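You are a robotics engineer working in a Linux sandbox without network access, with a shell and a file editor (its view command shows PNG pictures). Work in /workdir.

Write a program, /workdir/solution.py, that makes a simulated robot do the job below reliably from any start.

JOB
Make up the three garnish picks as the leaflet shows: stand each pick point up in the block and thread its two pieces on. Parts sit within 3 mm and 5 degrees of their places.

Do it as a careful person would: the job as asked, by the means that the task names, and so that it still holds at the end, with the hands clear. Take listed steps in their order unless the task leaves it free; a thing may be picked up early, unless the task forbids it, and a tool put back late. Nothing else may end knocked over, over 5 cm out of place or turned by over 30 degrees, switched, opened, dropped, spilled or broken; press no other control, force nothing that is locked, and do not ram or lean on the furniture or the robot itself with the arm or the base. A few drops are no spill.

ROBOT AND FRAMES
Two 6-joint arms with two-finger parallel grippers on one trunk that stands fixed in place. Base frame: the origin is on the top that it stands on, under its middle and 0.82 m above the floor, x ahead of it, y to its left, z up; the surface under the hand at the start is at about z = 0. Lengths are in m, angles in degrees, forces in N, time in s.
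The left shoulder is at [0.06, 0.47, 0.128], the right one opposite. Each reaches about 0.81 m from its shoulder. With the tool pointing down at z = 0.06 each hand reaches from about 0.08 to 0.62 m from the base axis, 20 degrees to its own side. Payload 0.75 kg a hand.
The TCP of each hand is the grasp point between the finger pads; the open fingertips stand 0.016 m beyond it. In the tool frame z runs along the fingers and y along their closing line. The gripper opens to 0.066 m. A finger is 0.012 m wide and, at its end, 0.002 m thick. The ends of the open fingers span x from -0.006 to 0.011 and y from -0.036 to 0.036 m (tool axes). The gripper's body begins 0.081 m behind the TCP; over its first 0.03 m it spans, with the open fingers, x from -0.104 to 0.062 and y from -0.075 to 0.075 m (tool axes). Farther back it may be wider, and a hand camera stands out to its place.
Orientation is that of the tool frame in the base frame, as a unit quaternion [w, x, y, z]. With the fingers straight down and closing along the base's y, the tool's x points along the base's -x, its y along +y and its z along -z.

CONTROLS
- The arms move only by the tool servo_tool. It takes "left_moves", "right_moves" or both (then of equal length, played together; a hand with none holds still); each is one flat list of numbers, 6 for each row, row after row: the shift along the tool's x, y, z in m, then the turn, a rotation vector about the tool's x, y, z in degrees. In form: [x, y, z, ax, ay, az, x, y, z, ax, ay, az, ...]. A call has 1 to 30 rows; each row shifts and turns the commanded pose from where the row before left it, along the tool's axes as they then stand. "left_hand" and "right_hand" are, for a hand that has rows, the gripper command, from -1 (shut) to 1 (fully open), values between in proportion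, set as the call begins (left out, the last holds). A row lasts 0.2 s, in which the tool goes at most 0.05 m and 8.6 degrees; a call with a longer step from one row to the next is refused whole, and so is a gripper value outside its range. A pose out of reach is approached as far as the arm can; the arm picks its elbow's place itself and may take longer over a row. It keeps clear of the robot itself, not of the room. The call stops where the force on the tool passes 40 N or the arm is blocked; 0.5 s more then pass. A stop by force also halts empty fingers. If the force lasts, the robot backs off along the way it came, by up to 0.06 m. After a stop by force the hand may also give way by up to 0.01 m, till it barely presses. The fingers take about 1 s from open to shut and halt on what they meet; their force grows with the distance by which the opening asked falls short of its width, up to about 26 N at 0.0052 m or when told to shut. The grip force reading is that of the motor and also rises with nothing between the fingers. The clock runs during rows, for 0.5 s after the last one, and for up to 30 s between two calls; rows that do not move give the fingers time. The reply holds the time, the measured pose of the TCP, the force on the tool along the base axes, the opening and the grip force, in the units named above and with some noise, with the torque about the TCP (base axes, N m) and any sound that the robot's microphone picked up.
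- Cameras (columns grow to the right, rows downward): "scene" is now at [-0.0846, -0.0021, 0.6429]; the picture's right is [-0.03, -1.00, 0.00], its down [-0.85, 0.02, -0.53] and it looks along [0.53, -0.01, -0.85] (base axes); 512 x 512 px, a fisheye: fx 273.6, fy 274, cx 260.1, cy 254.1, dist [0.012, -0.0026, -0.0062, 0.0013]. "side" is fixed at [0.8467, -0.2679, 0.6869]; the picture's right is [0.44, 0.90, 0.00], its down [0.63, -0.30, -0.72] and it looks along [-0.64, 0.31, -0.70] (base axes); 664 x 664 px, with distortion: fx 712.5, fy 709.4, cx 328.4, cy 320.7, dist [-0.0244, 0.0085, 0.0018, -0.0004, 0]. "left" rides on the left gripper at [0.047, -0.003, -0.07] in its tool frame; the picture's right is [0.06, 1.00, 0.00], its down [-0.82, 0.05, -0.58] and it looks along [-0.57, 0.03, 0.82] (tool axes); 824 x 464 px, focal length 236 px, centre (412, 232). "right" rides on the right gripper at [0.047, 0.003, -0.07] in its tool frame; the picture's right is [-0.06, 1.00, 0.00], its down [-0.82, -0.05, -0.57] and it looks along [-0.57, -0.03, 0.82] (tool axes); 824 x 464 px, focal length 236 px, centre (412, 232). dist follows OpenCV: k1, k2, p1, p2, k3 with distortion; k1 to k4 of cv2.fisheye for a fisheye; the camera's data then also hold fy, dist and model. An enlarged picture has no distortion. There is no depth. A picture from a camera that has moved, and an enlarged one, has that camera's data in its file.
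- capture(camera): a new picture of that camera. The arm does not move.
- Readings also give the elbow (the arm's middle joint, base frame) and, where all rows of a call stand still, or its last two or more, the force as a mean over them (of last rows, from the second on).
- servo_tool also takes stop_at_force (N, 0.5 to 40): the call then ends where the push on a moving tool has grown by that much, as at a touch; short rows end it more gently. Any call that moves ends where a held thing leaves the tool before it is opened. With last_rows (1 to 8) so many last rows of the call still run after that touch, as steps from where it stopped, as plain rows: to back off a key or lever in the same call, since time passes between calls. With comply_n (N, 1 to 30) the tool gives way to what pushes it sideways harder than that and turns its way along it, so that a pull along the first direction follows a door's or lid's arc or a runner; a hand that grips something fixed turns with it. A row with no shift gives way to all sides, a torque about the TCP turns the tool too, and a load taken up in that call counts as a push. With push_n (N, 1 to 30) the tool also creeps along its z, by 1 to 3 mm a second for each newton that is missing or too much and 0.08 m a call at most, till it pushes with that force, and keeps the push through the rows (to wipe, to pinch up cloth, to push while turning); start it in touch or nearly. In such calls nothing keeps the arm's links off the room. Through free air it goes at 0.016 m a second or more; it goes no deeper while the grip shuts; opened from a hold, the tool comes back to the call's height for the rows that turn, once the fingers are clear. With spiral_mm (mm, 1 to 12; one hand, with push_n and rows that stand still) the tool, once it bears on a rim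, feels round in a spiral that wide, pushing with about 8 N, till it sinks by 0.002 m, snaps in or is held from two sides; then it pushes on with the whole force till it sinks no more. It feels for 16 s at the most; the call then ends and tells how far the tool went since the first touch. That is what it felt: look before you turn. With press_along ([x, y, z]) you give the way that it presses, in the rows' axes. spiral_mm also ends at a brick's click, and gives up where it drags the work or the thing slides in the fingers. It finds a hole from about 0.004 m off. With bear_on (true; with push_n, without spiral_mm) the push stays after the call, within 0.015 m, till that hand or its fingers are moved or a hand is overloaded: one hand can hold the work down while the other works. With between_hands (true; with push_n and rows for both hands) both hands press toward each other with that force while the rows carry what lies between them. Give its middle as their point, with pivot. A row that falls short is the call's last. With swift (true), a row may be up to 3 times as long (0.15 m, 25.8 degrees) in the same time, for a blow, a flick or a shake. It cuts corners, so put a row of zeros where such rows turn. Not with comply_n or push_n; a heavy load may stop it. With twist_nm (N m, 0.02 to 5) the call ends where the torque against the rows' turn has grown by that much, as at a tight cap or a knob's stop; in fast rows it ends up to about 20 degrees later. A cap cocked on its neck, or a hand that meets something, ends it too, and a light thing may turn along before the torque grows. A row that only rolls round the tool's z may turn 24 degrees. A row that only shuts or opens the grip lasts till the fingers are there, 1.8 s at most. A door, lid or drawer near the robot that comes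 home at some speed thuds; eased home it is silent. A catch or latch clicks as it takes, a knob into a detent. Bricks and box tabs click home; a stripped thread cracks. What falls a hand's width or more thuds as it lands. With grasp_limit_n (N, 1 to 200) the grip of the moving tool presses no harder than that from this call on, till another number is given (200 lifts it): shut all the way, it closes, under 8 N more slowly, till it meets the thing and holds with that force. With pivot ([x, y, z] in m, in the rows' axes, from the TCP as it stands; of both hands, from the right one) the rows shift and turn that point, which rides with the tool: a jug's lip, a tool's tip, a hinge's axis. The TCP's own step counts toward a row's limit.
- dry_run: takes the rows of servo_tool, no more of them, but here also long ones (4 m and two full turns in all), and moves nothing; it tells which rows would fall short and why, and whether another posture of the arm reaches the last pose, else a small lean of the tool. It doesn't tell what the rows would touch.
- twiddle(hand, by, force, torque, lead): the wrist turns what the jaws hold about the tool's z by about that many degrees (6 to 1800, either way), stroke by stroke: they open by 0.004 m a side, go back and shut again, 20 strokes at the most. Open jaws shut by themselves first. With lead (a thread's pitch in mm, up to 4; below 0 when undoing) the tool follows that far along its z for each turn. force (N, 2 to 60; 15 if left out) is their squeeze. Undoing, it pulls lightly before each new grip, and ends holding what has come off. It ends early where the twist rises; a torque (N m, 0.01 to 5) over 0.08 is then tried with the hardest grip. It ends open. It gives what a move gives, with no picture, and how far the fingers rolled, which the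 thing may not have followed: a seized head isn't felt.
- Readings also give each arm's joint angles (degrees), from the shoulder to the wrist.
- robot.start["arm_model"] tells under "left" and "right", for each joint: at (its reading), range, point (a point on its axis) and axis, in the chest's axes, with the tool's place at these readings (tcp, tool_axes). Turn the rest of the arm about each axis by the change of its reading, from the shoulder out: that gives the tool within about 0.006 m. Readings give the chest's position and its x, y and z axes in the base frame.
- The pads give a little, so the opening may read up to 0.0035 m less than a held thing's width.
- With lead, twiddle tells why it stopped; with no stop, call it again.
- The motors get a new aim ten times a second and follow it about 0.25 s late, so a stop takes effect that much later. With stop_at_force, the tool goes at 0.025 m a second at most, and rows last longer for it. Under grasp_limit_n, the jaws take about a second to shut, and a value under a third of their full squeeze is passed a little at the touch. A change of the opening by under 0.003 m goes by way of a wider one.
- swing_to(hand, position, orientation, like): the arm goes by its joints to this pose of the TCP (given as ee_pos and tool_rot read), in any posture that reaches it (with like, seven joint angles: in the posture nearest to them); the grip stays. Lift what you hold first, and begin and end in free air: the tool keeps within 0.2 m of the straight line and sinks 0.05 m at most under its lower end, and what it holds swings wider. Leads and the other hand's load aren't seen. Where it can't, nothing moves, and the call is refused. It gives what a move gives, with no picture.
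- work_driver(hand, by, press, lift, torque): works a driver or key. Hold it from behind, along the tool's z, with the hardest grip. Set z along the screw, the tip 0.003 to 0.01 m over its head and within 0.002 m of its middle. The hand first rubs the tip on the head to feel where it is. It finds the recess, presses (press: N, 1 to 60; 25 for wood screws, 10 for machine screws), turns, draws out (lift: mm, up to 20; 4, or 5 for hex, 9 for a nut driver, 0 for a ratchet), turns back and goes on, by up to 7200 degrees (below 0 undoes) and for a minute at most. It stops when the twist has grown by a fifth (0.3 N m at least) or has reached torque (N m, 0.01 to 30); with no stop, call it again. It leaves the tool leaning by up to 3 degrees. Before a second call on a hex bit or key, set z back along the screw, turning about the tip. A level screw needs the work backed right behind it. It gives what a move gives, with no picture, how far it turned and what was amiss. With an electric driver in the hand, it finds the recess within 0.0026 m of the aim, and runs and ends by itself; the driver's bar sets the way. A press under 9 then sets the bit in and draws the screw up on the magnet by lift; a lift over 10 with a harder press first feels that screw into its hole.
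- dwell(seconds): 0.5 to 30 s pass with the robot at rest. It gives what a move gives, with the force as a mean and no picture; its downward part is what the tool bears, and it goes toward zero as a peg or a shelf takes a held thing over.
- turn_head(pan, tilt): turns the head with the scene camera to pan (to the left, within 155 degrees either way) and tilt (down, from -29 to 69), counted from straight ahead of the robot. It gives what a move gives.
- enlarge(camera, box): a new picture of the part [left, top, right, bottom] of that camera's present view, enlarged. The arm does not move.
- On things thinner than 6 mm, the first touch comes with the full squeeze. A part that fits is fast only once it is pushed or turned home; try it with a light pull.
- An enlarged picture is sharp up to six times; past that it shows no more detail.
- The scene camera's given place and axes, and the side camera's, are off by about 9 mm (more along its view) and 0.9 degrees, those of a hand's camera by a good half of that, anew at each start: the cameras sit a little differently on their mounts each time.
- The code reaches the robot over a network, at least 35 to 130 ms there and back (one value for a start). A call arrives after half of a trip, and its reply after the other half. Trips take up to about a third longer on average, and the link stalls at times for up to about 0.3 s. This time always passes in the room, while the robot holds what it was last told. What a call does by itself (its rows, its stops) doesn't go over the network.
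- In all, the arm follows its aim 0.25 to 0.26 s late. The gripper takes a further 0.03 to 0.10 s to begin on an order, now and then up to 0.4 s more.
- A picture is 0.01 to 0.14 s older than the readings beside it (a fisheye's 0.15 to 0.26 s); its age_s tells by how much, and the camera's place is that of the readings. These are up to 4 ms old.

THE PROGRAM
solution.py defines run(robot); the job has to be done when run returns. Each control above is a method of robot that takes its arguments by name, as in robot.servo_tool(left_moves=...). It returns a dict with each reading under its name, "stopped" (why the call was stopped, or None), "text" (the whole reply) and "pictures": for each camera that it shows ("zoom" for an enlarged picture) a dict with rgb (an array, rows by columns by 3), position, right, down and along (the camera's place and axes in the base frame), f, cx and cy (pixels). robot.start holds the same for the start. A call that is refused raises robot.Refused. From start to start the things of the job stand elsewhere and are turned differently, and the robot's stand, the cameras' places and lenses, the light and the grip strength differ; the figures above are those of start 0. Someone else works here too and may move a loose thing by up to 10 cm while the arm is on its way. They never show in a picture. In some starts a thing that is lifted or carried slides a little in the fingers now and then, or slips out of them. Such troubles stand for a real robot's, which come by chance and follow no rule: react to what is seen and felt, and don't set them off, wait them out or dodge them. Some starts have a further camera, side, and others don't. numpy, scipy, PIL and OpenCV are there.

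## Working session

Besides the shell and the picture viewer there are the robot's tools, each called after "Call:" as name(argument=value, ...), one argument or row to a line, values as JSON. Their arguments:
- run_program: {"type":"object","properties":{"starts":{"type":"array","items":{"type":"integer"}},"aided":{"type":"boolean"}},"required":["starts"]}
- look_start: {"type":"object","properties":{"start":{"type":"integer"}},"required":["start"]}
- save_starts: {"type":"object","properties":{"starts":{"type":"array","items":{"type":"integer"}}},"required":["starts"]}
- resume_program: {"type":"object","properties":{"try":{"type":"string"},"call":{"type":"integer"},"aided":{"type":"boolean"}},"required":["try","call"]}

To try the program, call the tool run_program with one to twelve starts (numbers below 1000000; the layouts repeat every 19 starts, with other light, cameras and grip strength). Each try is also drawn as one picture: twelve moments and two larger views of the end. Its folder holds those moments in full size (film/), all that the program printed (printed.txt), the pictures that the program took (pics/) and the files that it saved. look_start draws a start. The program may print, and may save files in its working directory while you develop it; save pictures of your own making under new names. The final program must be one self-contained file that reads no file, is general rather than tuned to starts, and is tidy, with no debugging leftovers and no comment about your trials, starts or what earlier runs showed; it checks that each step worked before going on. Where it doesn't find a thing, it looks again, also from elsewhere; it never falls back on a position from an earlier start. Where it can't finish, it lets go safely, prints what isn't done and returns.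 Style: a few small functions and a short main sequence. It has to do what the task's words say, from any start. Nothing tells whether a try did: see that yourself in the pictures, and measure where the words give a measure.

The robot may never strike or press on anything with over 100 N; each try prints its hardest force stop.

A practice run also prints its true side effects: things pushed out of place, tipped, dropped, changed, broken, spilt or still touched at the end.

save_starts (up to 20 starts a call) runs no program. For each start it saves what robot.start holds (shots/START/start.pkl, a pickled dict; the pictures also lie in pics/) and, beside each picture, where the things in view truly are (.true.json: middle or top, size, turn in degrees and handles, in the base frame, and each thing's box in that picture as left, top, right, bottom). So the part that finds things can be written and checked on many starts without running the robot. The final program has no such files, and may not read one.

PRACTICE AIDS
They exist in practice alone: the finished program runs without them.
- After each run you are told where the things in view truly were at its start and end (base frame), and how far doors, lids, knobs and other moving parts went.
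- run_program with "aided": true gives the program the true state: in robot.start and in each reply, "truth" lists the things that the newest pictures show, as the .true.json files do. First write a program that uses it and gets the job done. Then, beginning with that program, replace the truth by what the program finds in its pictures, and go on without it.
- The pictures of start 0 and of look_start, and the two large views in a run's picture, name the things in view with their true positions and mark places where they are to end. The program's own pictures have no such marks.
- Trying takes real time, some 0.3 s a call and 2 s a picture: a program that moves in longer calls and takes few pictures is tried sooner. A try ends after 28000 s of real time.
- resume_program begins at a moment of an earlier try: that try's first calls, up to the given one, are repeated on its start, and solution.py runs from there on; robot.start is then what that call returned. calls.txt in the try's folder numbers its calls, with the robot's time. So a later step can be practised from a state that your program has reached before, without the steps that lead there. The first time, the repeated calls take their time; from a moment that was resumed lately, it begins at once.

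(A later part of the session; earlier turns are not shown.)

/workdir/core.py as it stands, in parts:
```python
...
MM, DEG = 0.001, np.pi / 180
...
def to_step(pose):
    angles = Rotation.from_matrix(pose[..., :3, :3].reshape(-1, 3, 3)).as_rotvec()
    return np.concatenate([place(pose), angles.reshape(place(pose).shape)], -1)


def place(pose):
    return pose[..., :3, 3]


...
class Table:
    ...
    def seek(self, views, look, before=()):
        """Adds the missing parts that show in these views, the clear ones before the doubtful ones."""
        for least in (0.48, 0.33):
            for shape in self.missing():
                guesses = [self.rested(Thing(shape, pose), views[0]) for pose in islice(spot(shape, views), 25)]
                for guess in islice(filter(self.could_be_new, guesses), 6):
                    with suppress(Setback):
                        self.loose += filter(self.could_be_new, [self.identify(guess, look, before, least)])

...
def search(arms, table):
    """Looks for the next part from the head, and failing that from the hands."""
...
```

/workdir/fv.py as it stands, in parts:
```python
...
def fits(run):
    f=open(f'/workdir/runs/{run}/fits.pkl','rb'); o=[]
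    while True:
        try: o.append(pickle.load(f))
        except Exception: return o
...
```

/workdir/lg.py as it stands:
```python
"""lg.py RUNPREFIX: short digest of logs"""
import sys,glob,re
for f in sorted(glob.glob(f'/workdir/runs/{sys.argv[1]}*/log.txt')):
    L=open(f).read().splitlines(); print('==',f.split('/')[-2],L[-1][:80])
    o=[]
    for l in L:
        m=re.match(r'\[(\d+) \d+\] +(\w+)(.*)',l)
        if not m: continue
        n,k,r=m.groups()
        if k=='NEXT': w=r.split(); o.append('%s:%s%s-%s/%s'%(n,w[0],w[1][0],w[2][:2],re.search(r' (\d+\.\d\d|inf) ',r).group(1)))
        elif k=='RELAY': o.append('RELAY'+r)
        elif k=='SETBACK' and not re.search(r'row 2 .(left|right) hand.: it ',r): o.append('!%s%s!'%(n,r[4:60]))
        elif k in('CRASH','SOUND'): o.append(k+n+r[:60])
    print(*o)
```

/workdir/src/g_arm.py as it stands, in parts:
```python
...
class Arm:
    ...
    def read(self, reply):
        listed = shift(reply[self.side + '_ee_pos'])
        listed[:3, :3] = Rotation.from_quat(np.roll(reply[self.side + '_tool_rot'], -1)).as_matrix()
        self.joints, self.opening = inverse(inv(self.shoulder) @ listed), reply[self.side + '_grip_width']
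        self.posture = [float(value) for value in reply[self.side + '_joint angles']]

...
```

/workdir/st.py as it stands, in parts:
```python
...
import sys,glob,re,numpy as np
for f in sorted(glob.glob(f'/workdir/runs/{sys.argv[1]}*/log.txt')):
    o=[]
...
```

Call:
run_program(
  starts=[38,39,40,43,44,45,48,50,51,54,55,56],
)

```text
start 38: the program ran to its end; ended at 784 s after 392 calls; force stops 0; side effects: none; picture: runs/023_start38/film.png
truly, at the start (base frame, m): pick block middle [0.31, 0.02, 0.028], turned -90.0 degrees; bamboo pick middle [0.287, 0.166, 0.016], turned -90.0 degrees; green olive middle [0.181, 0.0, 0.013], turned -146.0 degrees; black olive middle [0.167, -0.18, 0.012], turned 93.0 degrees; bamboo pick middle [0.287, 0.208, 0.016], turned -90.0 degrees; pitted cherry middle [0.316, -0.279, 0.01], turned 8.0 degrees; pitted cherry middle [0.153, 0.059, 0.01], turned 21.0 degrees; bamboo pick middle [0.287, 0.25, 0.016], turned -90.0 degrees; pearl onion middle [0.218, -0.187, 0.02], turned 152.0 degrees; green olive middle [0.165, 0.155, 0.009], turned -41.0 degrees; teal garnish board middle [0.29, 0.02, 0.005], turned -90.0 degrees; garnish leaflet middle [0.65, -0.08, 0.133], turned -97.0 degrees; top tool unit drawer middle [0.18, -0.022, -0.128], slid to 0.0 (shut 0.0, open 0.475); tumbler middle [0.245, -0.49, 0.046], turned -90.0 degrees
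truly, at the end (base frame, m): pick block middle [0.31, 0.02, 0.028], turned -90.0 degrees; bamboo pick middle [0.318, 0.089, 0.083], turned -90.0 degrees; green olive middle [0.318, 0.09, 0.07], turned -134.0 degrees; black olive middle [0.319, 0.089, 0.095], turned 143.0 degrees; bamboo pick middle [0.318, -0.05, 0.083], turned -90.0 degrees; pitted cherry middle [0.319, 0.019, 0.087], turned 50.0 degrees; pitted cherry middle [0.318, 0.018, 0.067], turned 106.0 degrees; bamboo pick middle [0.318, 0.019, 0.083], turned -90.0 degrees; pearl onion middle [0.318, -0.05, 0.067], turned -133.0 degrees; green olive middle [0.317, -0.05, 0.09], turned 0.0 degrees; tumbler middle [0.245, -0.49, 0.046], turned -90.0 degrees; shot glass middle [0.235, 0.63, 0.03], turned -90.0 degrees; coaster middle [0.26, -0.61, 0.003], turned -90.0 degrees; shot glass middle [0.235, 0.71, 0.03], turned -90.0 degrees; coaster middle [0.25, -0.74, 0.003], turned -70.0 degrees; soda button middle [0.065, -0.74, 0.041], slid to -0.0 (shut 0.0, open 0.004)
truly, parts that move: top tool unit drawer slides from 0 (shut) to 475 (open) mm: 0 at the start, 0 to 0 on the way, 0 at the end; soda button slides from 0 (shut) to 4 (open) mm: -0 at the start, -0 to -0 on the way, -0 at the end; second tool unit drawer slides from 0 (shut) to 475 (open) mm: 0 at the start, 0 to 0 on the way, 0 at the end
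Martini: done
Manhattan: done
Gibson: done

start 39: the program ran to its end; ended at 436 s after 393 calls; force stops 0; side effects: none; picture: runs/023_start39/film.png
truly, at the start (base frame, m): pick block middle [0.155, 0.141, 0.023], turned 94.0 degrees; bamboo pick middle [0.294, 0.179, 0.016], turned -91.0 degrees; green olive middle [0.326, -0.081, 0.023], turned -59.0 degrees; black olive middle [0.311, 0.012, 0.022], turned 75.0 degrees; bamboo pick middle [0.294, 0.221, 0.016], turned -91.0 degrees; pitted cherry middle [0.299, 0.13, 0.02], turned -50.0 degrees; pitted cherry middle [0.317, -0.228, 0.011], turned -22.0 degrees; bamboo pick middle [0.295, 0.263, 0.016], turned -91.0 degrees; pearl onion middle [0.245, 0.059, 0.02], turned 157.0 degrees; green olive middle [0.203, -0.053, 0.023], turned 127.0 degrees; teal garnish board middle [0.294, 0.033, 0.005], turned -91.0 degrees; garnish leaflet middle [0.616, 0.035, 0.133], turned -71.0 degrees; top tool unit drawer middle [0.18, -0.022, -0.128], slid to 0.0 (shut 0.0, open 0.475)
truly, at the end (base frame, m): pick block middle [0.155, 0.141, 0.023], turned 94.0 degrees; bamboo pick middle [0.294, 0.179, 0.016], turned -91.0 degrees; green olive middle [0.326, -0.081, 0.023], turned -59.0 degrees; black olive middle [0.311, 0.012, 0.022], turned 75.0 degrees; bamboo pick middle [0.294, 0.221, 0.016], turned -91.0 degrees; pitted cherry middle [0.299, 0.13, 0.02], turned -50.0 degrees; pitted cherry middle [0.317, -0.228, 0.011], turned -22.0 degrees; bamboo pick middle [0.295, 0.263, 0.016], turned -91.0 degrees; pearl onion middle [0.245, 0.059, 0.02], turned 157.0 degrees; green olive middle [0.203, -0.053, 0.023], turned 127.0 degrees; tumbler middle [0.245, -0.49, 0.046],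 turned -90.0 degrees; shot glass middle [0.235, 0.63, 0.03], turned -90.0 degrees; coaster middle [0.26, -0.61, 0.003], turned -90.0 degrees; shot glass middle [0.235, 0.71, 0.03], turned -90.0 degrees; coaster middle [0.25, -0.74, 0.003], turned -70.0 degrees; soda button middle [0.065, -0.74, 0.041], slid to -0.0 (shut 0.0, open 0.004)
truly, parts that move: top tool unit drawer slides from 0 (shut) to 475 (open) mm: 0 at the start, 0 to 0 on the way, 0 at the end; soda button slides from 0 (shut) to 4 (open) mm: -0 at the start, -0 to -0 on the way, -0 at the end; second tool unit drawer slides from 0 (shut) to 475 (open) mm: 0 at the start, 0 to 0 on the way, 0 at the end
Giving up: the pick cannot be reached.
Martini: not done, lacks pick, green olive, black olive
Manhattan: not done, lacks pick, cherry, cherry
Gibson: not done, lacks pick, onion, green olive

start 40: the program ran to its end; ended at 835 s after 402 calls; force stops 0; side effects: none; picture: runs/023_start40/film.png
truly, at the start (base frame, m): pick block middle [0.317, 0.029, 0.028], turned -89.0 degrees; bamboo pick middle [0.292, 0.174, 0.016], turned -89.0 degrees; green olive middle [0.22, -0.032, 0.023], turned 20.0 degrees; black olive middle [0.22, -0.169, 0.022], turned -69.0 degrees; bamboo pick middle [0.291, 0.216, 0.016], turned -89.0 degrees; pitted cherry middle [0.148, -0.139, 0.01], turned -15.0 degrees; pitted cherry middle [0.226, 0.114, 0.02], turned 60.0 degrees; bamboo pick middle [0.29, 0.258, 0.016], turned -89.0 degrees; pearl onion middle [0.31, -0.258, 0.01], turned -145.0 degrees; green olive middle [0.148, 0.009, 0.013], turned 91.0 degrees; teal garnish board middle [0.297, 0.028, 0.005], turned -89.0 degrees; garnish leaflet middle [0.613, 0.048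, 0.133], turned -108.0 degrees; top tool unit drawer middle [0.18, -0.022, -0.128], slid to 0.0 (shut 0.0, open 0.475); tumbler middle [0.245, -0.49, 0.046], turned -90.0 degrees
truly, at the end (base frame, m): pick block middle [0.318, 0.029, 0.028], turned -89.0 degrees; bamboo pick middle [0.326, 0.029, 0.083], turned -89.0 degrees; green olive middle [0.323, 0.099, 0.07], turned 72.0 degrees; black olive middle [0.326, 0.098, 0.095], turned -119.0 degrees; bamboo pick middle [0.324, 0.099, 0.083], turned -179.0 degrees; pitted cherry middle [0.327, 0.03, 0.087], turned -17.0 degrees; pitted cherry middle [0.327, 0.029, 0.067], turned 67.0 degrees; bamboo pick middle [0.327, -0.041, 0.083], turned -89.0 degrees; pearl onion middle [0.327, -0.041, 0.067], turned -19.0 degrees; green olive middle [0.328, -0.041, 0.09], turned 163.0 degrees; tumbler middle [0.245, -0.49, 0.046], turned -90.0 degrees; shot glass middle [0.235, 0.63, 0.03], turned -90.0 degrees; coaster middle [0.26, -0.61, 0.003], turned -90.0 degrees; shot glass middle [0.235, 0.71, 0.03], turned -90.0 degrees; coaster middle [0.25, -0.74, 0.003], turned -70.0 degrees; soda button middle [0.065, -0.74, 0.041], slid to -0.0 (shut 0.0, open 0.004)
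truly, parts that move: top tool unit drawer slides from 0 (shut) to 475 (open) mm: 0 at the start, 0 to 0 on the way, 0 at the end; soda button slides from 0 (shut) to 4 (open) mm: -0 at the start, -0 to -0 on the way, -0 at the end; second tool unit drawer slides from 0 (shut) to 475 (open) mm: 0 at the start, 0 to 0 on the way, 0 at the end; third tool unit drawer slides from 0 (shut) to 475 (open) mm: 0 at the start, 0 to 0 on the way, 0 at the end
Martini: done
Manhattan: done
Gibson: done

start 43: the program ran to its end; ended at 834 s after 401 calls; force stops 0; side effects: none; picture: runs/023_start43/film.png
truly, at the start (base frame, m): pick block middle [0.159, 0.039, 0.023], turned 98.0 degrees; bamboo pick middle [0.297, 0.168, 0.016], turned -89.0 degrees; green olive middle [0.357, 0.091, 0.023], turned 69.0 degrees; black olive middle [0.291, -0.01, 0.022], turned -114.0 degrees; bamboo pick middle [0.296, 0.21, 0.016], turned -89.0 degrees; pitted cherry middle [0.158, -0.22, 0.01], turned -39.0 degrees; pitted cherry middle [0.229, -0.196, 0.02], turned 131.0 degrees; bamboo pick middle [0.296, 0.252, 0.016], turned -89.0 degrees; pearl onion middle [0.317, -0.239, 0.01], turned 22.0 degrees; green olive middle [0.277, 0.127, 0.023], turned -135.0 degrees; teal garnish board middle [0.302, 0.022, 0.005], turned -89.0 degrees; garnish leaflet middle [0.616, -0.111, 0.133], turned -101.0 degrees; top tool unit drawer middle [0.18, -0.022, -0.128], slid to 0.0 (shut 0.0, open 0.475); tumbler middle [0.245, -0.49, 0.046], turned -90.0 degrees
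truly, at the end (base frame, m): pick block middle [0.159, 0.039, 0.023], turned 97.0 degrees; bamboo pick middle [0.132, 0.106, 0.076], turned 97.0 degrees; green olive middle [0.129, 0.106, 0.083], turned 66.0 degrees; black olive middle [0.148, -0.033, 0.088], turned -96.0 degrees; bamboo pick middle [0.141, 0.037, 0.076], turned 97.0 degrees; pitted cherry middle [0.14, 0.037, 0.08], turned -106.0 degrees; pitted cherry middle [0.143, 0.036, 0.06], turned 149.0 degrees; bamboo pick middle [0.152, -0.033, 0.076], turned 97.0 degrees; pearl onion middle [0.134, 0.106, 0.06], turned 37.0 degrees; green olive middle [0.152, -0.033, 0.063], turned -46.0 degrees; tumbler middle [0.245, -0.49, 0.046], turned -90.0 degrees; shot glass middle [0.235, 0.63, 0.03], turned -90.0 degrees; coaster middle [0.26, -0.61, 0.003], turned -90.0 degrees; shot glass middle [0.235, 0.71, 0.03], turned -90.0 degrees; coaster middle [0.25, -0.74, 0.003], turned -70.0 degrees; soda button middle [0.065, -0.74, 0.041], slid to -0.0 (shut 0.0, open 0.004)
truly, parts that move: top tool unit drawer slides from 0 (shut) to 475 (open) mm: 0 at the start, 0 to 0 on the way, 0 at the end; soda button slides from 0 (shut) to 4 (open) mm: -0 at the start, -0 to -0 on the way, -0 at the end; second tool unit drawer slides from 0 (shut) to 475 (open) mm: 0 at the start, 0 to 0 on the way, 0 at the end
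Martini: done
Manhattan: done
Gibson: done

start 44: the program ran to its end; ended at 802 s after 393 calls; force stops 0; side effects: none; picture: runs/023_start44/film.png
truly, at the start (base frame, m): pick block middle [0.229, 0.061, 0.027], turned 8.0 degrees; bamboo pick middle [0.278, 0.172, 0.016], turned -89.0 degrees; green olive middle [0.215, -0.046, 0.023], turned -65.0 degrees; black olive middle [0.167, -0.156, 0.009], turned 91.0 degrees; bamboo pick middle [0.277, 0.214, 0.016], turned -89.0 degrees; pitted cherry middle [0.133, -0.097, 0.011], turned -55.0 degrees; pitted cherry middle [0.402, 0.018, 0.01], turned 91.0 degrees; bamboo pick middle [0.277, 0.256, 0.016], turned -89.0 degrees; pearl onion middle [0.314, -0.252, 0.01], turned 92.0 degrees; green olive middle [0.236, -0.113, 0.023], turned -47.0 degrees; teal garnish board middle [0.283, 0.026, 0.005], turned -89.0 degrees; garnish leaflet middle [0.615, -0.029, 0.133], turned -75.0 degrees; tumbler middle [0.245, -0.49, 0.046], turned -90.0 degrees; top tool unit drawer middle [0.18, -0.022, -0.128], slid to 0.0 (shut 0.0, open 0.475)
truly, at the end (base frame, m): pick block middle [0.229, 0.061, 0.027], turned 8.0 degrees; bamboo pick middle [0.297, 0.078, 0.083], turned -173.0 degrees; green olive middle [0.157, 0.059, 0.068], turned -16.0 degrees; black olive middle [0.157, 0.059, 0.093], turned 4.0 degrees; bamboo pick middle [0.227, 0.068, 0.082], turned 98.0 degrees; pitted cherry middle [0.228, 0.069, 0.066], turned 100.0 degrees; pitted cherry middle [0.228, 0.07, 0.086], turned -121.0 degrees; bamboo pick middle [0.158, 0.058, 0.081], turned 97.0 degrees; pearl onion middle [0.298, 0.078, 0.067], turned -175.0 degrees; green olive middle [0.296, 0.078, 0.09], turned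 18.0 degrees; tumbler middle [0.245, -0.49, 0.046], turned -90.0 degrees; shot glass middle [0.235, 0.63, 0.03], turned -90.0 degrees; coaster middle [0.26, -0.61, 0.003], turned -90.0 degrees; shot glass middle [0.235, 0.71, 0.03], turned -90.0 degrees; coaster middle [0.25, -0.74, 0.003], turned -70.0 degrees; soda button middle [0.065, -0.74, 0.041], slid to -0.0 (shut 0.0, open 0.004)
truly, parts that move: top tool unit drawer slides from 0 (shut) to 475 (open) mm: 0 at the start, 0 to 0 on the way, 0 at the end; soda button slides from 0 (shut) to 4 (open) mm: -0 at the start, -0 to -0 on the way, -0 at the end; second tool unit drawer slides from 0 (shut) to 475 (open) mm: 0 at the start, 0 to 0 on the way, 0 at the end
Martini: done
Manhattan: done
Gibson: done

start 45: the program ran to its end; ended at 816 s after 403 calls; force stops 0; side effects: none; picture: runs/023_start45/film.png
truly, at the start (base frame, m): pick block middle [0.31, 0.02, 0.028], turned -90.0 degrees; bamboo pick middle [0.287, 0.166, 0.016], turned -90.0 degrees; green olive middle [0.185, -0.15, 0.013], turned 9.0 degrees; black olive middle [0.221, 0.101, 0.022], turned 167.0 degrees; bamboo pick middle [0.287, 0.208, 0.016], turned -90.0 degrees; pitted cherry middle [0.166, -0.197, 0.01], turned -105.0 degrees; pitted cherry middle [0.375, -0.223, 0.02], turned -67.0 degrees; bamboo pick middle [0.287, 0.25, 0.016], turned -90.0 degrees; pearl onion middle [0.155, -0.079, 0.01], turned 30.0 degrees; green olive middle [0.199, 0.022, 0.023], turned -25.0 degrees; teal garnish board middle [0.29, 0.02, 0.005], turned -90.0 degrees; garnish leaflet middle [0.638, 0.091, 0.133], turned -82.0 degrees; tumbler middle [0.245, -0.49, 0.046], turned -90.0 degrees; top tool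 unit drawer middle [0.18, -0.022, -0.128], slid to 0.0 (shut 0.0, open 0.475)
truly, at the end (base frame, m): pick block middle [0.31, 0.02, 0.028], turned -90.0 degrees; bamboo pick middle [0.318, 0.09, 0.083], turned -180.0 degrees; green olive middle [0.318, -0.051, 0.09], turned 138.0 degrees; black olive middle [0.317, 0.089, 0.095], turned 155.0 degrees; bamboo pick middle [0.318, -0.05, 0.083], turned -90.0 degrees; pitted cherry middle [0.318, 0.019, 0.087], turned -87.0 degrees; pitted cherry middle [0.317, 0.02, 0.067], turned 178.0 degrees; bamboo pick middle [0.318, 0.02, 0.083], turned -89.0 degrees; pearl onion middle [0.319, -0.051, 0.067], turned 100.0 degrees; green olive middle [0.317, 0.089, 0.07], turned -115.0 degrees; tumbler middle [0.245, -0.49, 0.046], turned -90.0 degrees; shot glass middle [0.235, 0.63, 0.03], turned -90.0 degrees; coaster middle [0.26, -0.61, 0.003], turned -90.0 degrees; shot glass middle [0.235, 0.71, 0.03], turned -90.0 degrees; coaster middle [0.25, -0.74, 0.003], turned -70.0 degrees; soda button middle [0.065, -0.74, 0.041], slid to -0.0 (shut 0.0, open 0.004)
truly, parts that move: top tool unit drawer slides from 0 (shut) to 475 (open) mm: 0 at the start, 0 to 0 on the way, 0 at the end; soda button slides from 0 (shut) to 4 (open) mm: -0 at the start, -0 to -0 on the way, -0 at the end
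Martini: done
Manhattan: done
Gibson: done

start 48: the program ran to its end; ended at 828 s after 396 calls; force stops 0; side effects: none; picture: runs/023_start48/film.png
truly, at the start (base frame, m): pick block middle [0.314, 0.031, 0.028], turned -87.0 degrees; bamboo pick middle [0.284, 0.176, 0.016], turned -87.0 degrees; green olive middle [0.305, -0.116, 0.023], turned -147.0 degrees; black olive middle [0.252, -0.166, 0.022], turned 131.0 degrees; bamboo pick middle [0.282, 0.218, 0.016], turned -87.0 degrees; pitted cherry middle [0.144, -0.183, 0.01], turned 172.0 degrees; pitted cherry middle [0.184, 0.031, 0.01], turned 26.0 degrees; bamboo pick middle [0.28, 0.26, 0.016], turned -87.0 degrees; pearl onion middle [0.173, -0.268, 0.01], turned -110.0 degrees; green olive middle [0.24, -0.041, 0.023], turned 30.0 degrees; teal garnish board middle [0.294, 0.03, 0.005], turned -87.0 degrees; garnish leaflet middle [0.614, 0.095, 0.133], turned -105.0 degrees; tumbler middle [0.245, -0.49, 0.046], turned -90.0 degrees; top tool unit drawer middle [0.18, -0.022, -0.128], slid to 0.0 (shut 0.0, open 0.475)
truly, at the end (base frame, m): pick block middle [0.314, 0.031, 0.028], turned -87.0 degrees; bamboo pick middle [0.319, 0.101, 0.083], turned -87.0 degrees; green olive middle [0.325, -0.038, 0.09], turned -46.0 degrees; black olive middle [0.319, 0.101, 0.095], turned 97.0 degrees; bamboo pick middle [0.321, 0.031, 0.083], turned -87.0 degrees; pitted cherry middle [0.322, 0.03, 0.087], turned 120.0 degrees; pitted cherry middle [0.322, 0.031, 0.067], turned -104.0 degrees; bamboo pick middle [0.325, -0.039, 0.083], turned -87.0 degrees; pearl onion middle [0.325, -0.038, 0.067], turned 93.0 degrees; green olive middle [0.319, 0.101, 0.07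], turned 48.0 degrees; tumbler middle [0.245, -0.49, 0.046], turned -90.0 degrees; shot glass middle [0.235, 0.63, 0.03], turned -90.0 degrees; coaster middle [0.26, -0.61, 0.003], turned -90.0 degrees; shot glass middle [0.235, 0.71, 0.03], turned -90.0 degrees; coaster middle [0.25, -0.74, 0.003], turned -70.0 degrees; soda button middle [0.065, -0.74, 0.041], slid to -0.0 (shut 0.0, open 0.004)
truly, parts that move: top tool unit drawer slides from 0 (shut) to 475 (open) mm: 0 at the start, 0 to 0 on the way, 0 at the end; soda button slides from 0 (shut) to 4 (open) mm: -0 at the start, -0 to -0 on the way, -0 at the end; second tool unit drawer slides from 0 (shut) to 475 (open) mm: 0 at the start, 0 to 0 on the way, 0 at the end
Martini: done
Manhattan: done
Gibson: done

start 50: the program ran to its end; ended at 950 s after 475 calls; force stops 0; side effects: none; picture: runs/023_start50/film.png
truly, at the start (base frame, m): pick block middle [0.272, -0.282, 0.018], turned -6.0 degrees; bamboo pick middle [0.316, 0.161, 0.016], turned -92.0 degrees; green olive middle [0.246, -0.112, 0.023], turned 163.0 degrees; black olive middle [0.136, -0.108, 0.012], turned -161.0 degrees; bamboo pick middle [0.318, 0.203, 0.016], turned -92.0 degrees; pitted cherry middle [0.147, 0.154, 0.01], turned -90.0 degrees; pitted cherry middle [0.267, 0.108, 0.02], turned 46.0 degrees; bamboo pick middle [0.32, 0.245, 0.016], turned -92.0 degrees; pearl onion middle [0.262, -0.063, 0.02], turned 98.0 degrees; green olive middle [0.151, -0.032, 0.013], turned -95.0 degrees; teal garnish board middle [0.313, 0.013, 0.005], turned -92.0 degrees; garnish leaflet middle [0.602, -0.075, 0.133], turned -100.0 degrees; tumbler middle [0.245, -0.49, 0.046], turned -90.0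 degrees; top tool unit drawer middle [0.18, -0.022, -0.128], slid to 0.0 (shut 0.0, open 0.475)
truly, at the end (base frame, m): pick block middle [0.272, -0.282, 0.018], turned -6.0 degrees; bamboo pick middle [0.343, -0.28, 0.073], turned -6.0 degrees; green olive middle [0.343, -0.28, 0.08], turned -4.0 degrees; black olive middle [0.202, -0.267, 0.085], turned 18.0 degrees; bamboo pick middle [0.203, -0.267, 0.073], turned 174.0 degrees; pitted cherry middle [0.273, -0.274, 0.077], turned -97.0 degrees; pitted cherry middle [0.272, -0.274, 0.057], turned -109.0 degrees; bamboo pick middle [0.273, -0.274, 0.073], turned -96.0 degrees; pearl onion middle [0.343, -0.28, 0.057], turned -22.0 degrees; green olive middle [0.203, -0.266, 0.06], turned 137.0 degrees; tumbler middle [0.245, -0.49, 0.046], turned -90.0 degrees; shot glass middle [0.235, 0.63, 0.03], turned -90.0 degrees; coaster middle [0.26, -0.61, 0.003], turned -90.0 degrees; shot glass middle [0.235, 0.71, 0.03], turned -90.0 degrees; coaster middle [0.25, -0.74, 0.003], turned -70.0 degrees; soda button middle [0.065, -0.74, 0.041], slid to -0.0 (shut 0.0, open 0.004)
truly, parts that move: top tool unit drawer slides from 0 (shut) to 475 (open) mm: 0 at the start, 0 to 0 on the way, 0 at the end; soda button slides from 0 (shut) to 4 (open) mm: -0 at the start, -0 to -0 on the way, -0 at the end
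Martini: done
Manhattan: done
Gibson: done

start 51: the program ran to its end; ended at 769 s after 385 calls; force stops 0; side effects: none; picture: runs/023_start51/film.png
truly, at the start (base frame, m): pick block middle [0.314, 0.027, 0.028], turned -87.0 degrees; bamboo pick middle [0.283, 0.171, 0.016], turned -87.0 degrees; green olive middle [0.347, -0.186, 0.023], turned -65.0 degrees; black olive middle [0.197, -0.271, 0.012], turned 71.0 degrees; bamboo pick middle [0.28, 0.213, 0.016], turned -87.0 degrees; pitted cherry middle [0.221, -0.122, 0.02], turned 176.0 degrees; pitted cherry middle [0.167, 0.006, 0.011], turned 113.0 degrees; bamboo pick middle [0.278, 0.255, 0.016], turned -87.0 degrees; pearl onion middle [0.143, 0.112, 0.01], turned 119.0 degrees; green olive middle [0.301, -0.29, 0.013], turned 14.0 degrees; teal garnish board middle [0.294, 0.026, 0.005], turned -87.0 degrees; garnish leaflet middle [0.599, -0.07, 0.133], turned -98.0 degrees; top tool unit drawer middle [0.18, -0.022, -0.128], slid to 0.0 (shut 0.0, open 0.475)
truly, at the end (base frame, m): pick block middle [0.314, 0.027, 0.028], turned -87.0 degrees; bamboo pick middle [0.318, 0.097, 0.083], turned -86.0 degrees; green olive middle [0.318, 0.097, 0.07], turned -44.0 degrees; black olive middle [0.318, 0.097, 0.095], turned 170.0 degrees; bamboo pick middle [0.323, 0.027, 0.083], turned -87.0 degrees; pitted cherry middle [0.324, 0.028, 0.087], turned 146.0 degrees; pitted cherry middle [0.322, 0.026, 0.067], turned 125.0 degrees; bamboo pick middle [0.327, -0.043, 0.083], turned -87.0 degrees; pearl onion middle [0.327, -0.044, 0.067], turned -172.0 degrees; green olive middle [0.327, -0.044, 0.09], turned 76.0 degrees; tumbler middle [0.245, -0.49, 0.046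], turned -90.0 degrees; shot glass middle [0.235, 0.63, 0.03], turned -90.0 degrees; coaster middle [0.26, -0.61, 0.003], turned -90.0 degrees; shot glass middle [0.235, 0.71, 0.03], turned -90.0 degrees; coaster middle [0.25, -0.74, 0.003], turned -70.0 degrees; soda button middle [0.065, -0.74, 0.041], slid to -0.0 (shut 0.0, open 0.004)
truly, parts that move: top tool unit drawer slides from 0 (shut) to 475 (open) mm: 0 at the start, 0 to 0 on the way, 0 at the end; soda button slides from 0 (shut) to 4 (open) mm: -0 at the start, -0 to -0 on the way, -0 at the end; second tool unit drawer slides from 0 (shut) to 475 (open) mm: 0 at the start, 0 to 0 on the way, 0 at the end
Martini: done
Manhattan: done
Gibson: done

start 54: the program ran to its end; ended at 813 s after 405 calls; force stops 0; side effects: none; picture: runs/023_start54/film.png
truly, at the start (base frame, m): pick block middle [0.23, -0.147, 0.027], turned -24.0 degrees; bamboo pick middle [0.299, 0.016, 0.016], turned -91.0 degrees; green olive middle [0.383, -0.114, 0.023], turned -23.0 degrees; black olive middle [0.176, -0.274, 0.012], turned 126.0 degrees; bamboo pick middle [0.3, 0.058, 0.016], turned -91.0 degrees; pitted cherry middle [0.236, -0.413, 0.01], turned -105.0 degrees; pitted cherry middle [0.432, -0.242, 0.01], turned -176.0 degrees; bamboo pick middle [0.3, 0.1, 0.016], turned -91.0 degrees; pearl onion middle [0.298, -0.424, 0.01], turned -102.0 degrees; green olive middle [0.18, -0.338, 0.013], turned -83.0 degrees; shot glass middle [0.235, 0.48, 0.03], turned -90.0 degrees; shot glass middle [0.235, 0.56, 0.03], turned -90.0 degrees; teal garnish board middle [0.3, -0.13, 0.005], turned -91.0 degrees; tumbler middle [0.245, -0.64, 0.046], turned -90.0 degrees
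truly, at the end (base frame, m): pick block middle [0.23, -0.148, 0.027], turned -24.0 degrees; bamboo pick middle [0.295, -0.169, 0.083], turned 156.0 degrees; green olive middle [0.167, -0.113, 0.067], turned -24.0 degrees; black olive middle [0.166, -0.111, 0.092], turned 153.0 degrees; bamboo pick middle [0.168, -0.112, 0.08], turned 156.0 degrees; pitted cherry middle [0.23, -0.14, 0.086], turned 111.0 degrees; pitted cherry middle [0.231, -0.141, 0.066], turned 171.0 degrees; bamboo pick middle [0.231, -0.141, 0.082], turned 156.0 degrees; pearl onion middle [0.294, -0.169, 0.067], turned -107.0 degrees; green olive middle [0.296, -0.168, 0.09], turned 147.0 degrees; shot glass middle [0.235, 0.48, 0.03], turned -90.0 degrees; shot glass middle [0.235, 0.56, 0.03], turned -90.0 degrees; tumbler middle [0.245, -0.64, 0.046], turned -90.0 degrees; coaster middle [0.26, -0.76, 0.003], turned -90.0 degrees
truly, parts that move: top tool unit drawer slides from 0 (shut) to 475 (open) mm: 0 at the start, 0 to 0 on the way, 0 at the end; second tool unit drawer slides from 0 (shut) to 475 (open) mm: 0 at the start, 0 to 0 on the way, 0 at the end
Martini: done
Manhattan: done
Gibson: done

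start 55: the program ran to its end; ended at 797 s after 394 calls; force stops 0; side effects: none; picture: runs/023_start55/film.png
truly, at the start (base frame, m): pick block middle [0.31, 0.038, 0.028], turned -90.0 degrees; bamboo pick middle [0.286, 0.184, 0.016], turned -90.0 degrees; green olive middle [0.238, -0.001, 0.023], turned 82.0 degrees; black olive middle [0.141, 0.043, 0.012], turned -151.0 degrees; bamboo pick middle [0.285, 0.226, 0.016], turned -90.0 degrees; pitted cherry middle [0.149, 0.0, 0.01], turned 154.0 degrees; pitted cherry middle [0.435, -0.188, 0.01], turned -65.0 degrees; bamboo pick middle [0.285, 0.268, 0.016], turned -90.0 degrees; pearl onion middle [0.275, -0.267, 0.01], turned 176.0 degrees; green olive middle [0.171, 0.177, 0.009], turned 114.0 degrees; teal garnish board middle [0.29, 0.038, 0.005], turned -90.0 degrees; garnish leaflet middle [0.614, -0.099, 0.133], turned -101.0 degrees; top tool unit drawer middle [0.18, -0.022, -0.128], slid to 0.0 (shut 0.0, open 0.475); tumbler middle [0.245, -0.49, 0.046], turned -90.0 degrees
truly, at the end (base frame, m): pick block middle [0.31, 0.038, 0.028], turned -90.0 degrees; bamboo pick middle [0.317, 0.108, 0.083], turned -89.0 degrees; green olive middle [0.316, 0.108, 0.07], turned 76.0 degrees; black olive middle [0.318, 0.107, 0.095], turned 160.0 degrees; bamboo pick middle [0.318, -0.032, 0.083], turned -90.0 degrees; pitted cherry middle [0.318, 0.038, 0.067], turned 114.0 degrees; pitted cherry middle [0.317, 0.038, 0.087], turned 128.0 degrees; bamboo pick middle [0.318, 0.038, 0.083], turned -90.0 degrees; pearl onion middle [0.319, -0.032, 0.067], turned -60.0 degrees; green olive middle [0.319, -0.032, 0.09], turned -155.0 degrees; tumbler middle [0.245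, -0.49, 0.046], turned -90.0 degrees; shot glass middle [0.235, 0.63, 0.03], turned -90.0 degrees; coaster middle [0.26, -0.61, 0.003], turned -90.0 degrees; shot glass middle [0.235, 0.71, 0.03], turned -90.0 degrees; coaster middle [0.25, -0.74, 0.003], turned -70.0 degrees; soda button middle [0.065, -0.74, 0.041], slid to -0.0 (shut 0.0, open 0.004)
truly, parts that move: top tool unit drawer slides from 0 (shut) to 475 (open) mm: 0 at the start, 0 to 0 on the way, 0 at the end; soda button slides from 0 (shut) to 4 (open) mm: -0 at the start, -0 to -0 on the way, -0 at the end; second tool unit drawer slides from 0 (shut) to 475 (open) mm: 0 at the start, 0 to 0 on the way, 0 at the end
Martini: done
Manhattan: done
Gibson: done

start 56: the program ran to its end; ended at 815 s after 389 calls; force stops 0; side effects: none; picture: runs/023_start56/film.png
truly, at the start (base frame, m): pick block middle [0.253, 0.049, 0.027], turned 162.0 degrees; bamboo pick middle [0.287, 0.166, 0.016], turned -90.0 degrees; green olive middle [0.208, -0.255, 0.009], turned 176.0 degrees; black olive middle [0.238, -0.285, 0.012], turned -43.0 degrees; bamboo pick middle [0.287, 0.208, 0.016], turned -90.0 degrees; pitted cherry middle [0.29, -0.157, 0.02], turned -165.0 degrees; pitted cherry middle [0.369, -0.212, 0.02], turned -49.0 degrees; bamboo pick middle [0.287, 0.25, 0.016], turned -90.0 degrees; pearl onion middle [0.178, -0.123, 0.01], turned 141.0 degrees; green olive middle [0.294, -0.097, 0.023], turned 158.0 degrees; teal garnish board middle [0.29, 0.02, 0.005], turned -90.0 degrees; garnish leaflet middle [0.564, 0.148, 0.133], turned -75.0 degrees; tumbler middle [0.245, -0.49, 0.046], turned -90.0 degrees; top tool unit drawer middle [0.18,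 -0.022, -0.128], slid to 0.0 (shut 0.0, open 0.475)
truly, at the end (base frame, m): pick block middle [0.252, 0.05, 0.027], turned 162.0 degrees; bamboo pick middle [0.316, 0.02, 0.083], turned 162.0 degrees; green olive middle [0.181, 0.063, 0.088], turned -85.0 degrees; black olive middle [0.316, 0.021, 0.095], turned -144.0 degrees; bamboo pick middle [0.249, 0.042, 0.082], turned 161.0 degrees; pitted cherry middle [0.249, 0.041, 0.086], turned 145.0 degrees; pitted cherry middle [0.249, 0.042, 0.066], turned -79.0 degrees; bamboo pick middle [0.182, 0.064, 0.081], turned 162.0 degrees; pearl onion middle [0.182, 0.064, 0.065], turned 162.0 degrees; green olive middle [0.315, 0.021, 0.07], turned 145.0 degrees; tumbler middle [0.245, -0.49, 0.046], turned -90.0 degrees; shot glass middle [0.235, 0.63, 0.03], turned -90.0 degrees; coaster middle [0.26, -0.61, 0.003], turned -90.0 degrees; shot glass middle [0.235, 0.71, 0.03], turned -90.0 degrees; coaster middle [0.25, -0.74, 0.003], turned -70.0 degrees; soda button middle [0.065, -0.74, 0.041], slid to -0.0 (shut 0.0, open 0.004)
truly, parts that move: top tool unit drawer slides from 0 (shut) to 475 (open) mm: 0 at the start, 0 to 0 on the way, 0 at the end; soda button slides from 0 (shut) to 4 (open) mm: -0 at the start, -0 to -0 on the way, -0 at the end; second tool unit drawer slides from 0 (shut) to 475 (open) mm: 0 at the start, 0 to 0 on the way, 0 at the end
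Martini: done
Manhattan: done
Gibson: done
```

```bash
cd /workdir && python lg.py 023; cat seg.sh
```

```text
== 023_start38 [392 784] END cpu 73 MB 221
96:0l-pi/0.25 127:1l-pi/0.11 !141 block is not where it should be! 161:2l-pi/0.11 !175 block is not where it should be! 194:0l-gr/0.04 229:1l-ch/0.08 262:2r-on/0.11 294:0r-bl/0.05 328:1r-ch/0.08 363:2l-gr/0.24
== 023_start39 [393 436] END cpu 145 MB 220
!96 cherry is not where it should be! !97 cherry is not where it should be! !98 cherry is not where it should be! !99 cherry is not where it should be! !100 cherry is not where it should be! !101 onion is not where it should be! !102 onion is not where it should be! !103 onion is not where it should be! !104 onion is not where it should be! !105 onion is not where it should be! !106 onion is not where it should be! !107 cherry is not where it should be! !109 onion is not where it should be! !110 onion is not where it should be! !111 onion is not where it should be! !112 onion is not where it should be! !113 onion is not where it should be! !118 pick is not where it should be! !119 pick is not where it should be! !120 pick is not where it should be! !121 pick is not where it should be! !122 pick is not where it should be! !123 pick is not where it should be! !124 pick is not where it should be! !125 pick is not where it should be! !126 pick is not where it should be! !127 pick is not where it should be! !128 pick is not where it should be! 132:0l-pi/inf !132 pick cannot be reached! !140 pick is not where it should be! !141 cherry is not where it should be! !142 onion is not where it should be! !143 onion is not where it should be! !144 onion is not where it should be! !145 onion is not where it should be! !146 onion is not where it should be! !147 onion is not where it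 should be! !148 pick is not where it should be! !149 onion is not where it should be! !150 onion is not where it should be! !151 onion is not where it should be! !152 onion is not where it should be! !153 onion is not where it should be! !154 onion is not where it should be! !158 pick is not where it should be! !159 pick is not where it should be! !160 pick is not where it should be! !161 pick is not where it should be! !162 pick is not where it should be! !163 pick is not where it should be! !164 onion is not where it should be! !165 onion is not where it should be! !166 onion is not where it should be! !167 onion is not where it should be! !168 onion is not where it should be! !169 onion is not where it should be! !170 pick is not where it should be! !171 pick is not where it should be! !172 pick is not where it should be! !173 pick is not where it should be! !175 pick is not where it should be! !176 onion is not where it should be! !177 onion is not where it should be! !178 onion is not where it should be! !179 onion is not where it should be! !180 onion is not where it should be! !181 onion is not where it should be! 184:0l-pi/inf !184 pick cannot be reached! !192 pick is not where it should be! !193 cherry is not where it should be! !194 onion is not where it should be! !195 onion is not where it should be! !196 onion is not where it should be! !197 onion is not where it should be! !198 onion is not where it should be! !199 onion is not where it should be! !200 pick is not where it should be! !201 onion is not where it should be! !202 onion is not where it should be! !203 onion is not where it should be! !204 onion is not where it should be! !205 onion is not where it should be! !206 onion is not where it should be! !210 pick is not where it should be! !211 pick is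 not where it should be! !212 pick is not where it should be! !213 pick is not where it should be! !214 pick is not where it should be! !215 pick is not where it should be! !216 onion is not where it should be! !217 onion is not where it should be! !218 onion is not where it should be! !219 onion is not where it should be! !220 onion is not where it should be! !221 onion is not where it should be! !222 pick is not where it should be! !223 pick is not where it should be! !224 pick is not where it should be! !225 pick is not where it should be! !226 pick is not where it should be! !227 pick is not where it should be! !228 onion is not where it should be! !229 onion is not where it should be! !230 onion is not where it should be! !231 onion is not where it should be! !232 onion is not where it should be! !233 onion is not where it should be! !239 pick is not where it should be! !240 pick is not where it should be! !241 pick is not where it should be! !242 pick is not where it should be! !243 pick is not where it should be! !244 pick is not where it should be! !245 onion is not where it should be! !246 onion is not where it should be! !247 onion is not where it should be! !248 onion is not where it should be! !249 onion is not where it should be! !250 onion is not where it should be! !252 pick is not where it should be! !254 pick is not where it should be! !255 pick is not where it should be! !256 pick is not where it should be! !257 onion is not where it should be! !258 onion is not where it should be! !259 onion is not where it should be! !260 onion is not where it should be! !261 onion is not where it should be! !262 onion is not where it should be! 264:0l-pi/8019.94 RELAY left 82.42 !264 pick cannot be reached! !272 pick is not where it should be! !273 cherry is not where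 it should be! !274 onion is not where it should be! !275 onion is not where it should be! !276 onion is not where it should be! !277 onion is not where it should be! !278 onion is not where it should be! !279 onion is not where it should be! !280 pick is not where it should be! !281 onion is not where it should be! !282 onion is not where it should be! !283 onion is not where it should be! !284 onion is not where it should be! !289 pick is not where it should be! !290 pick is not where it should be! !291 pick is not where it should be! !292 pick is not where it should be! !293 pick is not where it should be! !294 pick is not where it should be! !295 pick is not where it should be! !296 pick is not where it should be! !297 pick is not where it should be! !298 pick is not where it should be! !300 pick is not where it should be! 303:0l-pi/inf !303 pick cannot be reached! !311 pick is not where it should be! !312 cherry is not where it should be! !313 onion is not where it should be! !314 onion is not where it should be! !315 onion is not where it should be! !316 onion is not where it should be! !317 onion is not where it should be! !318 onion is not where it should be! !319 pick is not where it should be! !320 onion is not where it should be! !321 onion is not where it should be! !322 onion is not where it should be! !323 onion is not where it should be! !324 onion is not where it should be! !325 onion is not where it should be! !329 pick is not where it should be! !330 pick is not where it should be! !331 pick is not where it should be! !332 pick is not where it should be! !333 pick is not where it should be! !334 pick is not where it should be! !335 onion is not where it should be! !336 onion is not where it should be! !337 onion is not where it should be! !338 onion is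 not where it should be! !339 onion is not where it should be! !340 onion is not where it should be! !341 pick is not where it should be! !342 pick is not where it should be! !343 pick is not where it should be! !345 pick is not where it should be! !346 pick is not where it should be! !347 onion is not where it should be! !348 onion is not where it should be! !349 onion is not where it should be! !350 onion is not where it should be! !351 onion is not where it should be! !352 onion is not where it should be! 355:0l-pi/inf !355 pick cannot be reached! !363 pick is not where it should be! !364 cherry is not where it should be! !365 onion is not where it should be! !366 onion is not where it should be! !367 onion is not where it should be! !368 onion is not where it should be! !369 onion is not where it should be! !370 onion is not where it should be! !371 pick is not where it should be! !372 onion is not where it should be! !373 onion is not where it should be! !374 onion is not where it should be! !375 onion is not where it should be! !380 pick is not where it should be! !381 pick is not where it should be! !382 pick is not where it should be! !383 pick is not where it should be! !384 pick is not where it should be! !385 pick is not where it should be! !386 pick is not where it should be! !387 pick is not where it should be! !388 pick is not where it should be! !389 pick is not where it should be! 393:0l-pi/inf !393 pick cannot be reached!
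== 023_start40 [402 835] END cpu 77 MB 221
!25 green olive is not where it should be! !27 black olive is not where it should be! !28 black olive is not where it should be! !29 black olive is not where it should be! !30 black olive is not where it should be! !31 black olive is not where it should be! !32 black olive is not where it should be! 103:1l-pi/0.23 133:0l-pi/0.10 165:2l-pi/0.10 !179 block is not where it should be! !185 pick did not go into its socket! !190 block is not where it should be! 209:0l-gr/0.00 244:1l-ch/0.08 276:2r-on/0.11 310:2r-gr/0.01 344:0r-bl/0.04 376:1r-ch/0.10
== 023_start43 [401 834] END cpu 78 MB 219
!27 black olive is not where it should be! !28 black olive is not where it should be! !29 black olive is not where it should be! !30 black olive is not where it should be! !31 black olive is not where it should be! !32 black olive is not where it should be! 100:0l-pi/0.06 132:1l-pi/0.06 165:2l-pi/0.06 197:0r-gr/0.00 232:1r-ch/0.14 267:2r-on/0.26 305:0r-bl/0.00 341:2l-gr/0.00 374:1r-ch/0.16
== 023_start44 [393 802] END cpu 74 MB 218
93:0l-pi/0.10 125:1l-pi/0.14 157:2l-pi/0.18 191:0l-gr/0.00 226:1r-ch/0.05 259:2r-on/0.17 291:2l-gr/0.00 326:1l-ch/0.23 362:0r-bl/0.23
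== 023_start45 [403 816] END cpu 76 MB 219
!27 black olive is not where it should be! !28 black olive is not where it should be! !29 black olive is not where it should be! !30 black olive is not where it should be! !31 black olive is not where it should be! !32 black olive is not where it should be! 100:1l-pi/0.10 !114 block is not where it should be! 134:0l-pi/0.26 168:2l-pi/0.10 !182 block is not where it should be! 200:0l-gr/0.00 238:1r-ch/0.04 273:2r-on/0.11 308:0r-bl/0.01 343:2r-gr/0.08 377:1r-ch/0.08
== 023_start48 [396 828] END cpu 80 MB 219
!27 black olive is not where it should be! !28 black olive is not where it should be! !29 black olive is not where it should be! !30 black olive is not where it should be! !31 black olive is not where it should be! !32 black olive is not where it should be! 102:0l-pi/0.24 133:1l-pi/0.10 !147 block is not where it should be! 164:2l-pi/0.10 !178 block is not where it should be! 197:0l-gr/0.01 230:1l-ch/0.12 264:2r-on/0.14 300:2r-gr/0.01 334:0r-bl/0.04 367:1r-ch/0.13
== 023_start50 [475 950] END cpu 101 MB 218
!26 green olive is not where it should be! 94:1l-pi/22.98 RELAY left 0.03 123:1r-pi/0.16 157:0l-pi/0.48 191:2l-pi/50.24 RELAY left 0.03 218:2r-pi/0.11 252:0r-gr/0.01 287:2r-on/0.10 321:1r-ch/0.10 360:2r-gr/0.02 393:0r-bl/0.03 428:1r-ch/0.14 !432 cherry is not where it should be! 443:1r-ch/0.17
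== 023_start51 [385 769] END cpu 73 MB 221
96:0l-pi/0.25 128:1l-pi/0.10 !142 block is not where it should be! 161:2l-pi/0.10 !174 block is not where it should be! 192:1r-ch/0.05 225:0r-gr/0.08 257:2r-on/0.11 291:2r-gr/0.03 324:0r-bl/0.05 357:1l-ch/0.10
== 023_start54 [405 813] END cpu 81 MB 219
!73 block is not to be seen! 94:0l-pi/0.13 130:1l-pi/0.11 164:2l-pi/0.33 204:0r-gr/0.01 !207 green olive is not where it should be! 217:0l-gr/0.00 251:1r-ch/0.08 282:2r-on/0.11 314:0r-bl/0.05 345:2r-gr/0.07 379:1r-ch/0.16
== 023_start55 [394 797] END cpu 72 MB 219
94:0l-pi/0.24 125:1l-pi/0.10 !140 block is not where it should be! 158:2l-pi/0.10 !172 block is not where it should be! 191:0l-gr/0.01 224:1l-ch/0.09 258:2r-on/0.11 294:0l-bl/0.02 328:2l-gr/0.18 364:1r-ch/0.56
== 023_start56 [389 815] END cpu 76 MB 220
94:0l-pi/0.10 126:1l-pi/0.10 159:2l-pi/0.10 192:0l-gr/0.00 227:1r-ch/0.08 260:2r-on/0.13 293:0r-bl/0.04 327:1r-ch/0.08 363:2r-gr/0.22
#!/bin/bash
# seg.sh RUN from to [width]
awk -v a=$2 -v b=$3 '{n=substr($1,2)+0; if(n>=a&&n<=b)print}' /workdir/runs/$1/log.txt | sed 's/  */ /g; s/\[ /[/g' | cut -c1-${4:-150}
```

```bash
cd /workdir && cat > lg.py <<'EOF'
"""lg.py RUNPREFIX: short digest of logs"""
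import sys,glob,re
for f in sorted(glob.glob(f'/workdir/runs/{sys.argv[1]}*/log.txt')):
    L=open(f).read().splitlines()
    o=[]; prev=''; ns=0
    for l in L:
        m=re.match(r'\[(\d+) \d+\] +(\w+)(.*)',l)
        if not m: continue
        n,k,r=m.groups()
        if k=='NEXT':
            w=r.split(); c=re.search(r' (\d+\.\d\d|inf) ',r).group(1)
            if float(c)>.5 or len(sys.argv)>2: o.append('%s:%s%s-%s/%s'%(n,w[0],w[1][0],w[2][:2],c))
        elif k=='RELAY': o.append('RELAY'+r)
        elif k=='SETBACK' and 'identify' in prev: ns+=1
        elif k=='SETBACK' and not re.search(r'row 2 .(left|right) hand.: it ',r): o.append('!%s%s!'%(n,r[4:70].replace(' is not where it should be','?')))
        elif k in('CRASH','SOUND'): o.append(k+n+r[:60])
        prev=l
    print('==',f.split('/')[-2][4:],L[-1][:24],'seek-%d'%ns,*o[:25])
EOF
python - <<'EOF'
from fv import *
F=fits('023_start39')
for i,f in enumerate(F[:48]):
    if f[0] in('board','block','fingers'): print(i,f[0],f[1],'%.2f'%f[-1][1],place(f[-1][0]).round(3),(to_step(f[-1][0])[3:]/DEG).round(1))
EOF
grep -n "cal " runs/023_start39/log.txt | cut -c1-200
```

```text
0 board find<__init__ 0.78 [0.28 0.02 0.  ] [ 0.7  1.2 89. ]
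1 fingers find_mount<learn_arm 0.95 [ 0. -0.  0.] [-0.  -0.1 -0.2]
2 board find<survey 0.77 [ 0.3   0.03 -0.  ] [-0.   0.1 89. ]
3 block find<survey 0.95 [0.15 0.13 0.04] [-6.4 -6.8 94.2]
4 block find<survey 0.95 [0.16 0.13 0.04] [-6.3 -6.8 94.2]
20 block find<learn_arm 0.78 [0.16 0.14 0.04] [-8.1 -8.2 94.8]
21 block find<learn_arm 0.91 [0.15 0.13 0.04] [-5.7 -6.6 94.3]
22 block find<learn_arm 0.65 [0.15 0.13 0.04] [-6.  -6.4 93.8]
23 block find<learn_arm 0.59 [0.15 0.13 0.04] [-6.3 -6.8 94.1]
24 block find<learn_arm 0.89 [0.15 0.13 0.04] [-6.  -6.8 94.2]
25 block find<learn_arm 0.92 [0.16 0.13 0.04] [-6.3 -6.6 94.3]
26 block find<learn_arm 0.78 [0.15 0.13 0.04] [-6.1 -6.5 94.2]
27 block find<learn_arm 0.72 [0.15 0.13 0.04] [-6.2 -6.8 94.1]
28 block find<learn_arm 0.81 [0.16 0.13 0.04] [-6.2 -6.9 94.3]
29 block find<learn_arm 0.95 [0.16 0.13 0.04] [-6.3 -6.8 94.2]
30 fingers find_mount<learn_arm 0.97 [-0.01 -0.    0.01] [-0.1  0.2 -0.3]
31 board find<survey 0.77 [ 0.3   0.03 -0.  ] [-0.   0.1 89. ]
32 block find<survey 0.95 [0.15 0.13 0.04] [-6.4 -6.8 94.2]
33 block find<survey 0.95 [0.16 0.13 0.04] [-6.3 -6.8 94.2]
34 block find<learn_arm 0.32 [0.15 0.13 0.05] [-5.1 -5.6 91.4]
35 block find<learn_arm 0.84 [0.14 0.15 0.05] [-2.3 -6.4 91.4]
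36 block find<learn_arm 0.88 [0.15 0.13 0.04] [-6.6 -7.1 94. ]
37 block find<learn_arm 0.88 [0.15 0.13 0.04] [-6.4 -6.8 94.1]
38 block find<learn_arm 0.88 [0.15 0.13 0.04] [-6.1 -7.1 94.1]
39 block find<learn_arm 0.84 [0.15 0.13 0.04] [-6.3 -7.  94.2]
40 block find<learn_arm 0.68 [0.16 0.13 0.04] [-6.3 -7.  94.1]
41 block find<learn_arm 0.87 [0.16 0.13 0.04] [-6.4 -7.  94.1]
42 block find<learn_arm 0.76 [0.15 0.13 0.04] [-6.3 -6.9 94.2]
43 block find<learn_arm 0.70 [0.15 0.13 0.04] [-6.2 -7.  94.3]
44 block find<learn_arm 0.95 [0.16 0.13 0.04] [-6.3 -6.8 94.2]
45 board find<survey 0.77 [ 0.3   0.03 -0.  ] [-0.   0.1 89. ]
46 block find<survey 0.95 [0.15 0.13 0.04] [-6.4 -6.8 94.2]
47 block find<survey 0.95 [0.16 0.13 0.04] [-6.3 -6.8 94.2]
18:[49 80] cal [1.35 0.51 0.33 0.21 0.55 0.71 1.15 0.58] [ 2.33 -7.16 -0.03 -0.02 -0.24  0.09] [ 0.61  0.33 -0.07 -1.45  0.33  1.25]
19:[51 85] cal [1.52 0.58 0.35 0.25 0.51 0.77 1.09 0.51 0.45] [ 2.65 -7.01 -0.09 -0.05 -0.27  0.09] [ 0.56  0.33 -0.06 -1.46  0.32  1.2 ]
20:[82 157] cal [0.71 0.48 2.33 0.51 0.5  0.71 0.72 0.67] [10.56 -6.78 -1.11 -0.61 -0.04  0.12] [ 0.79 -0.49  0.29 -2.62  1.57 -1.57]
21:[84 162] cal [0.67 0.65 2.33 0.5  0.44 0.76 0.73 0.63 0.79] [10.69 -6.77 -1.07 -0.58 -0.06  0.12] [ 0.81 -0.45  0.3  -2.63  1.57 -1.54]
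```

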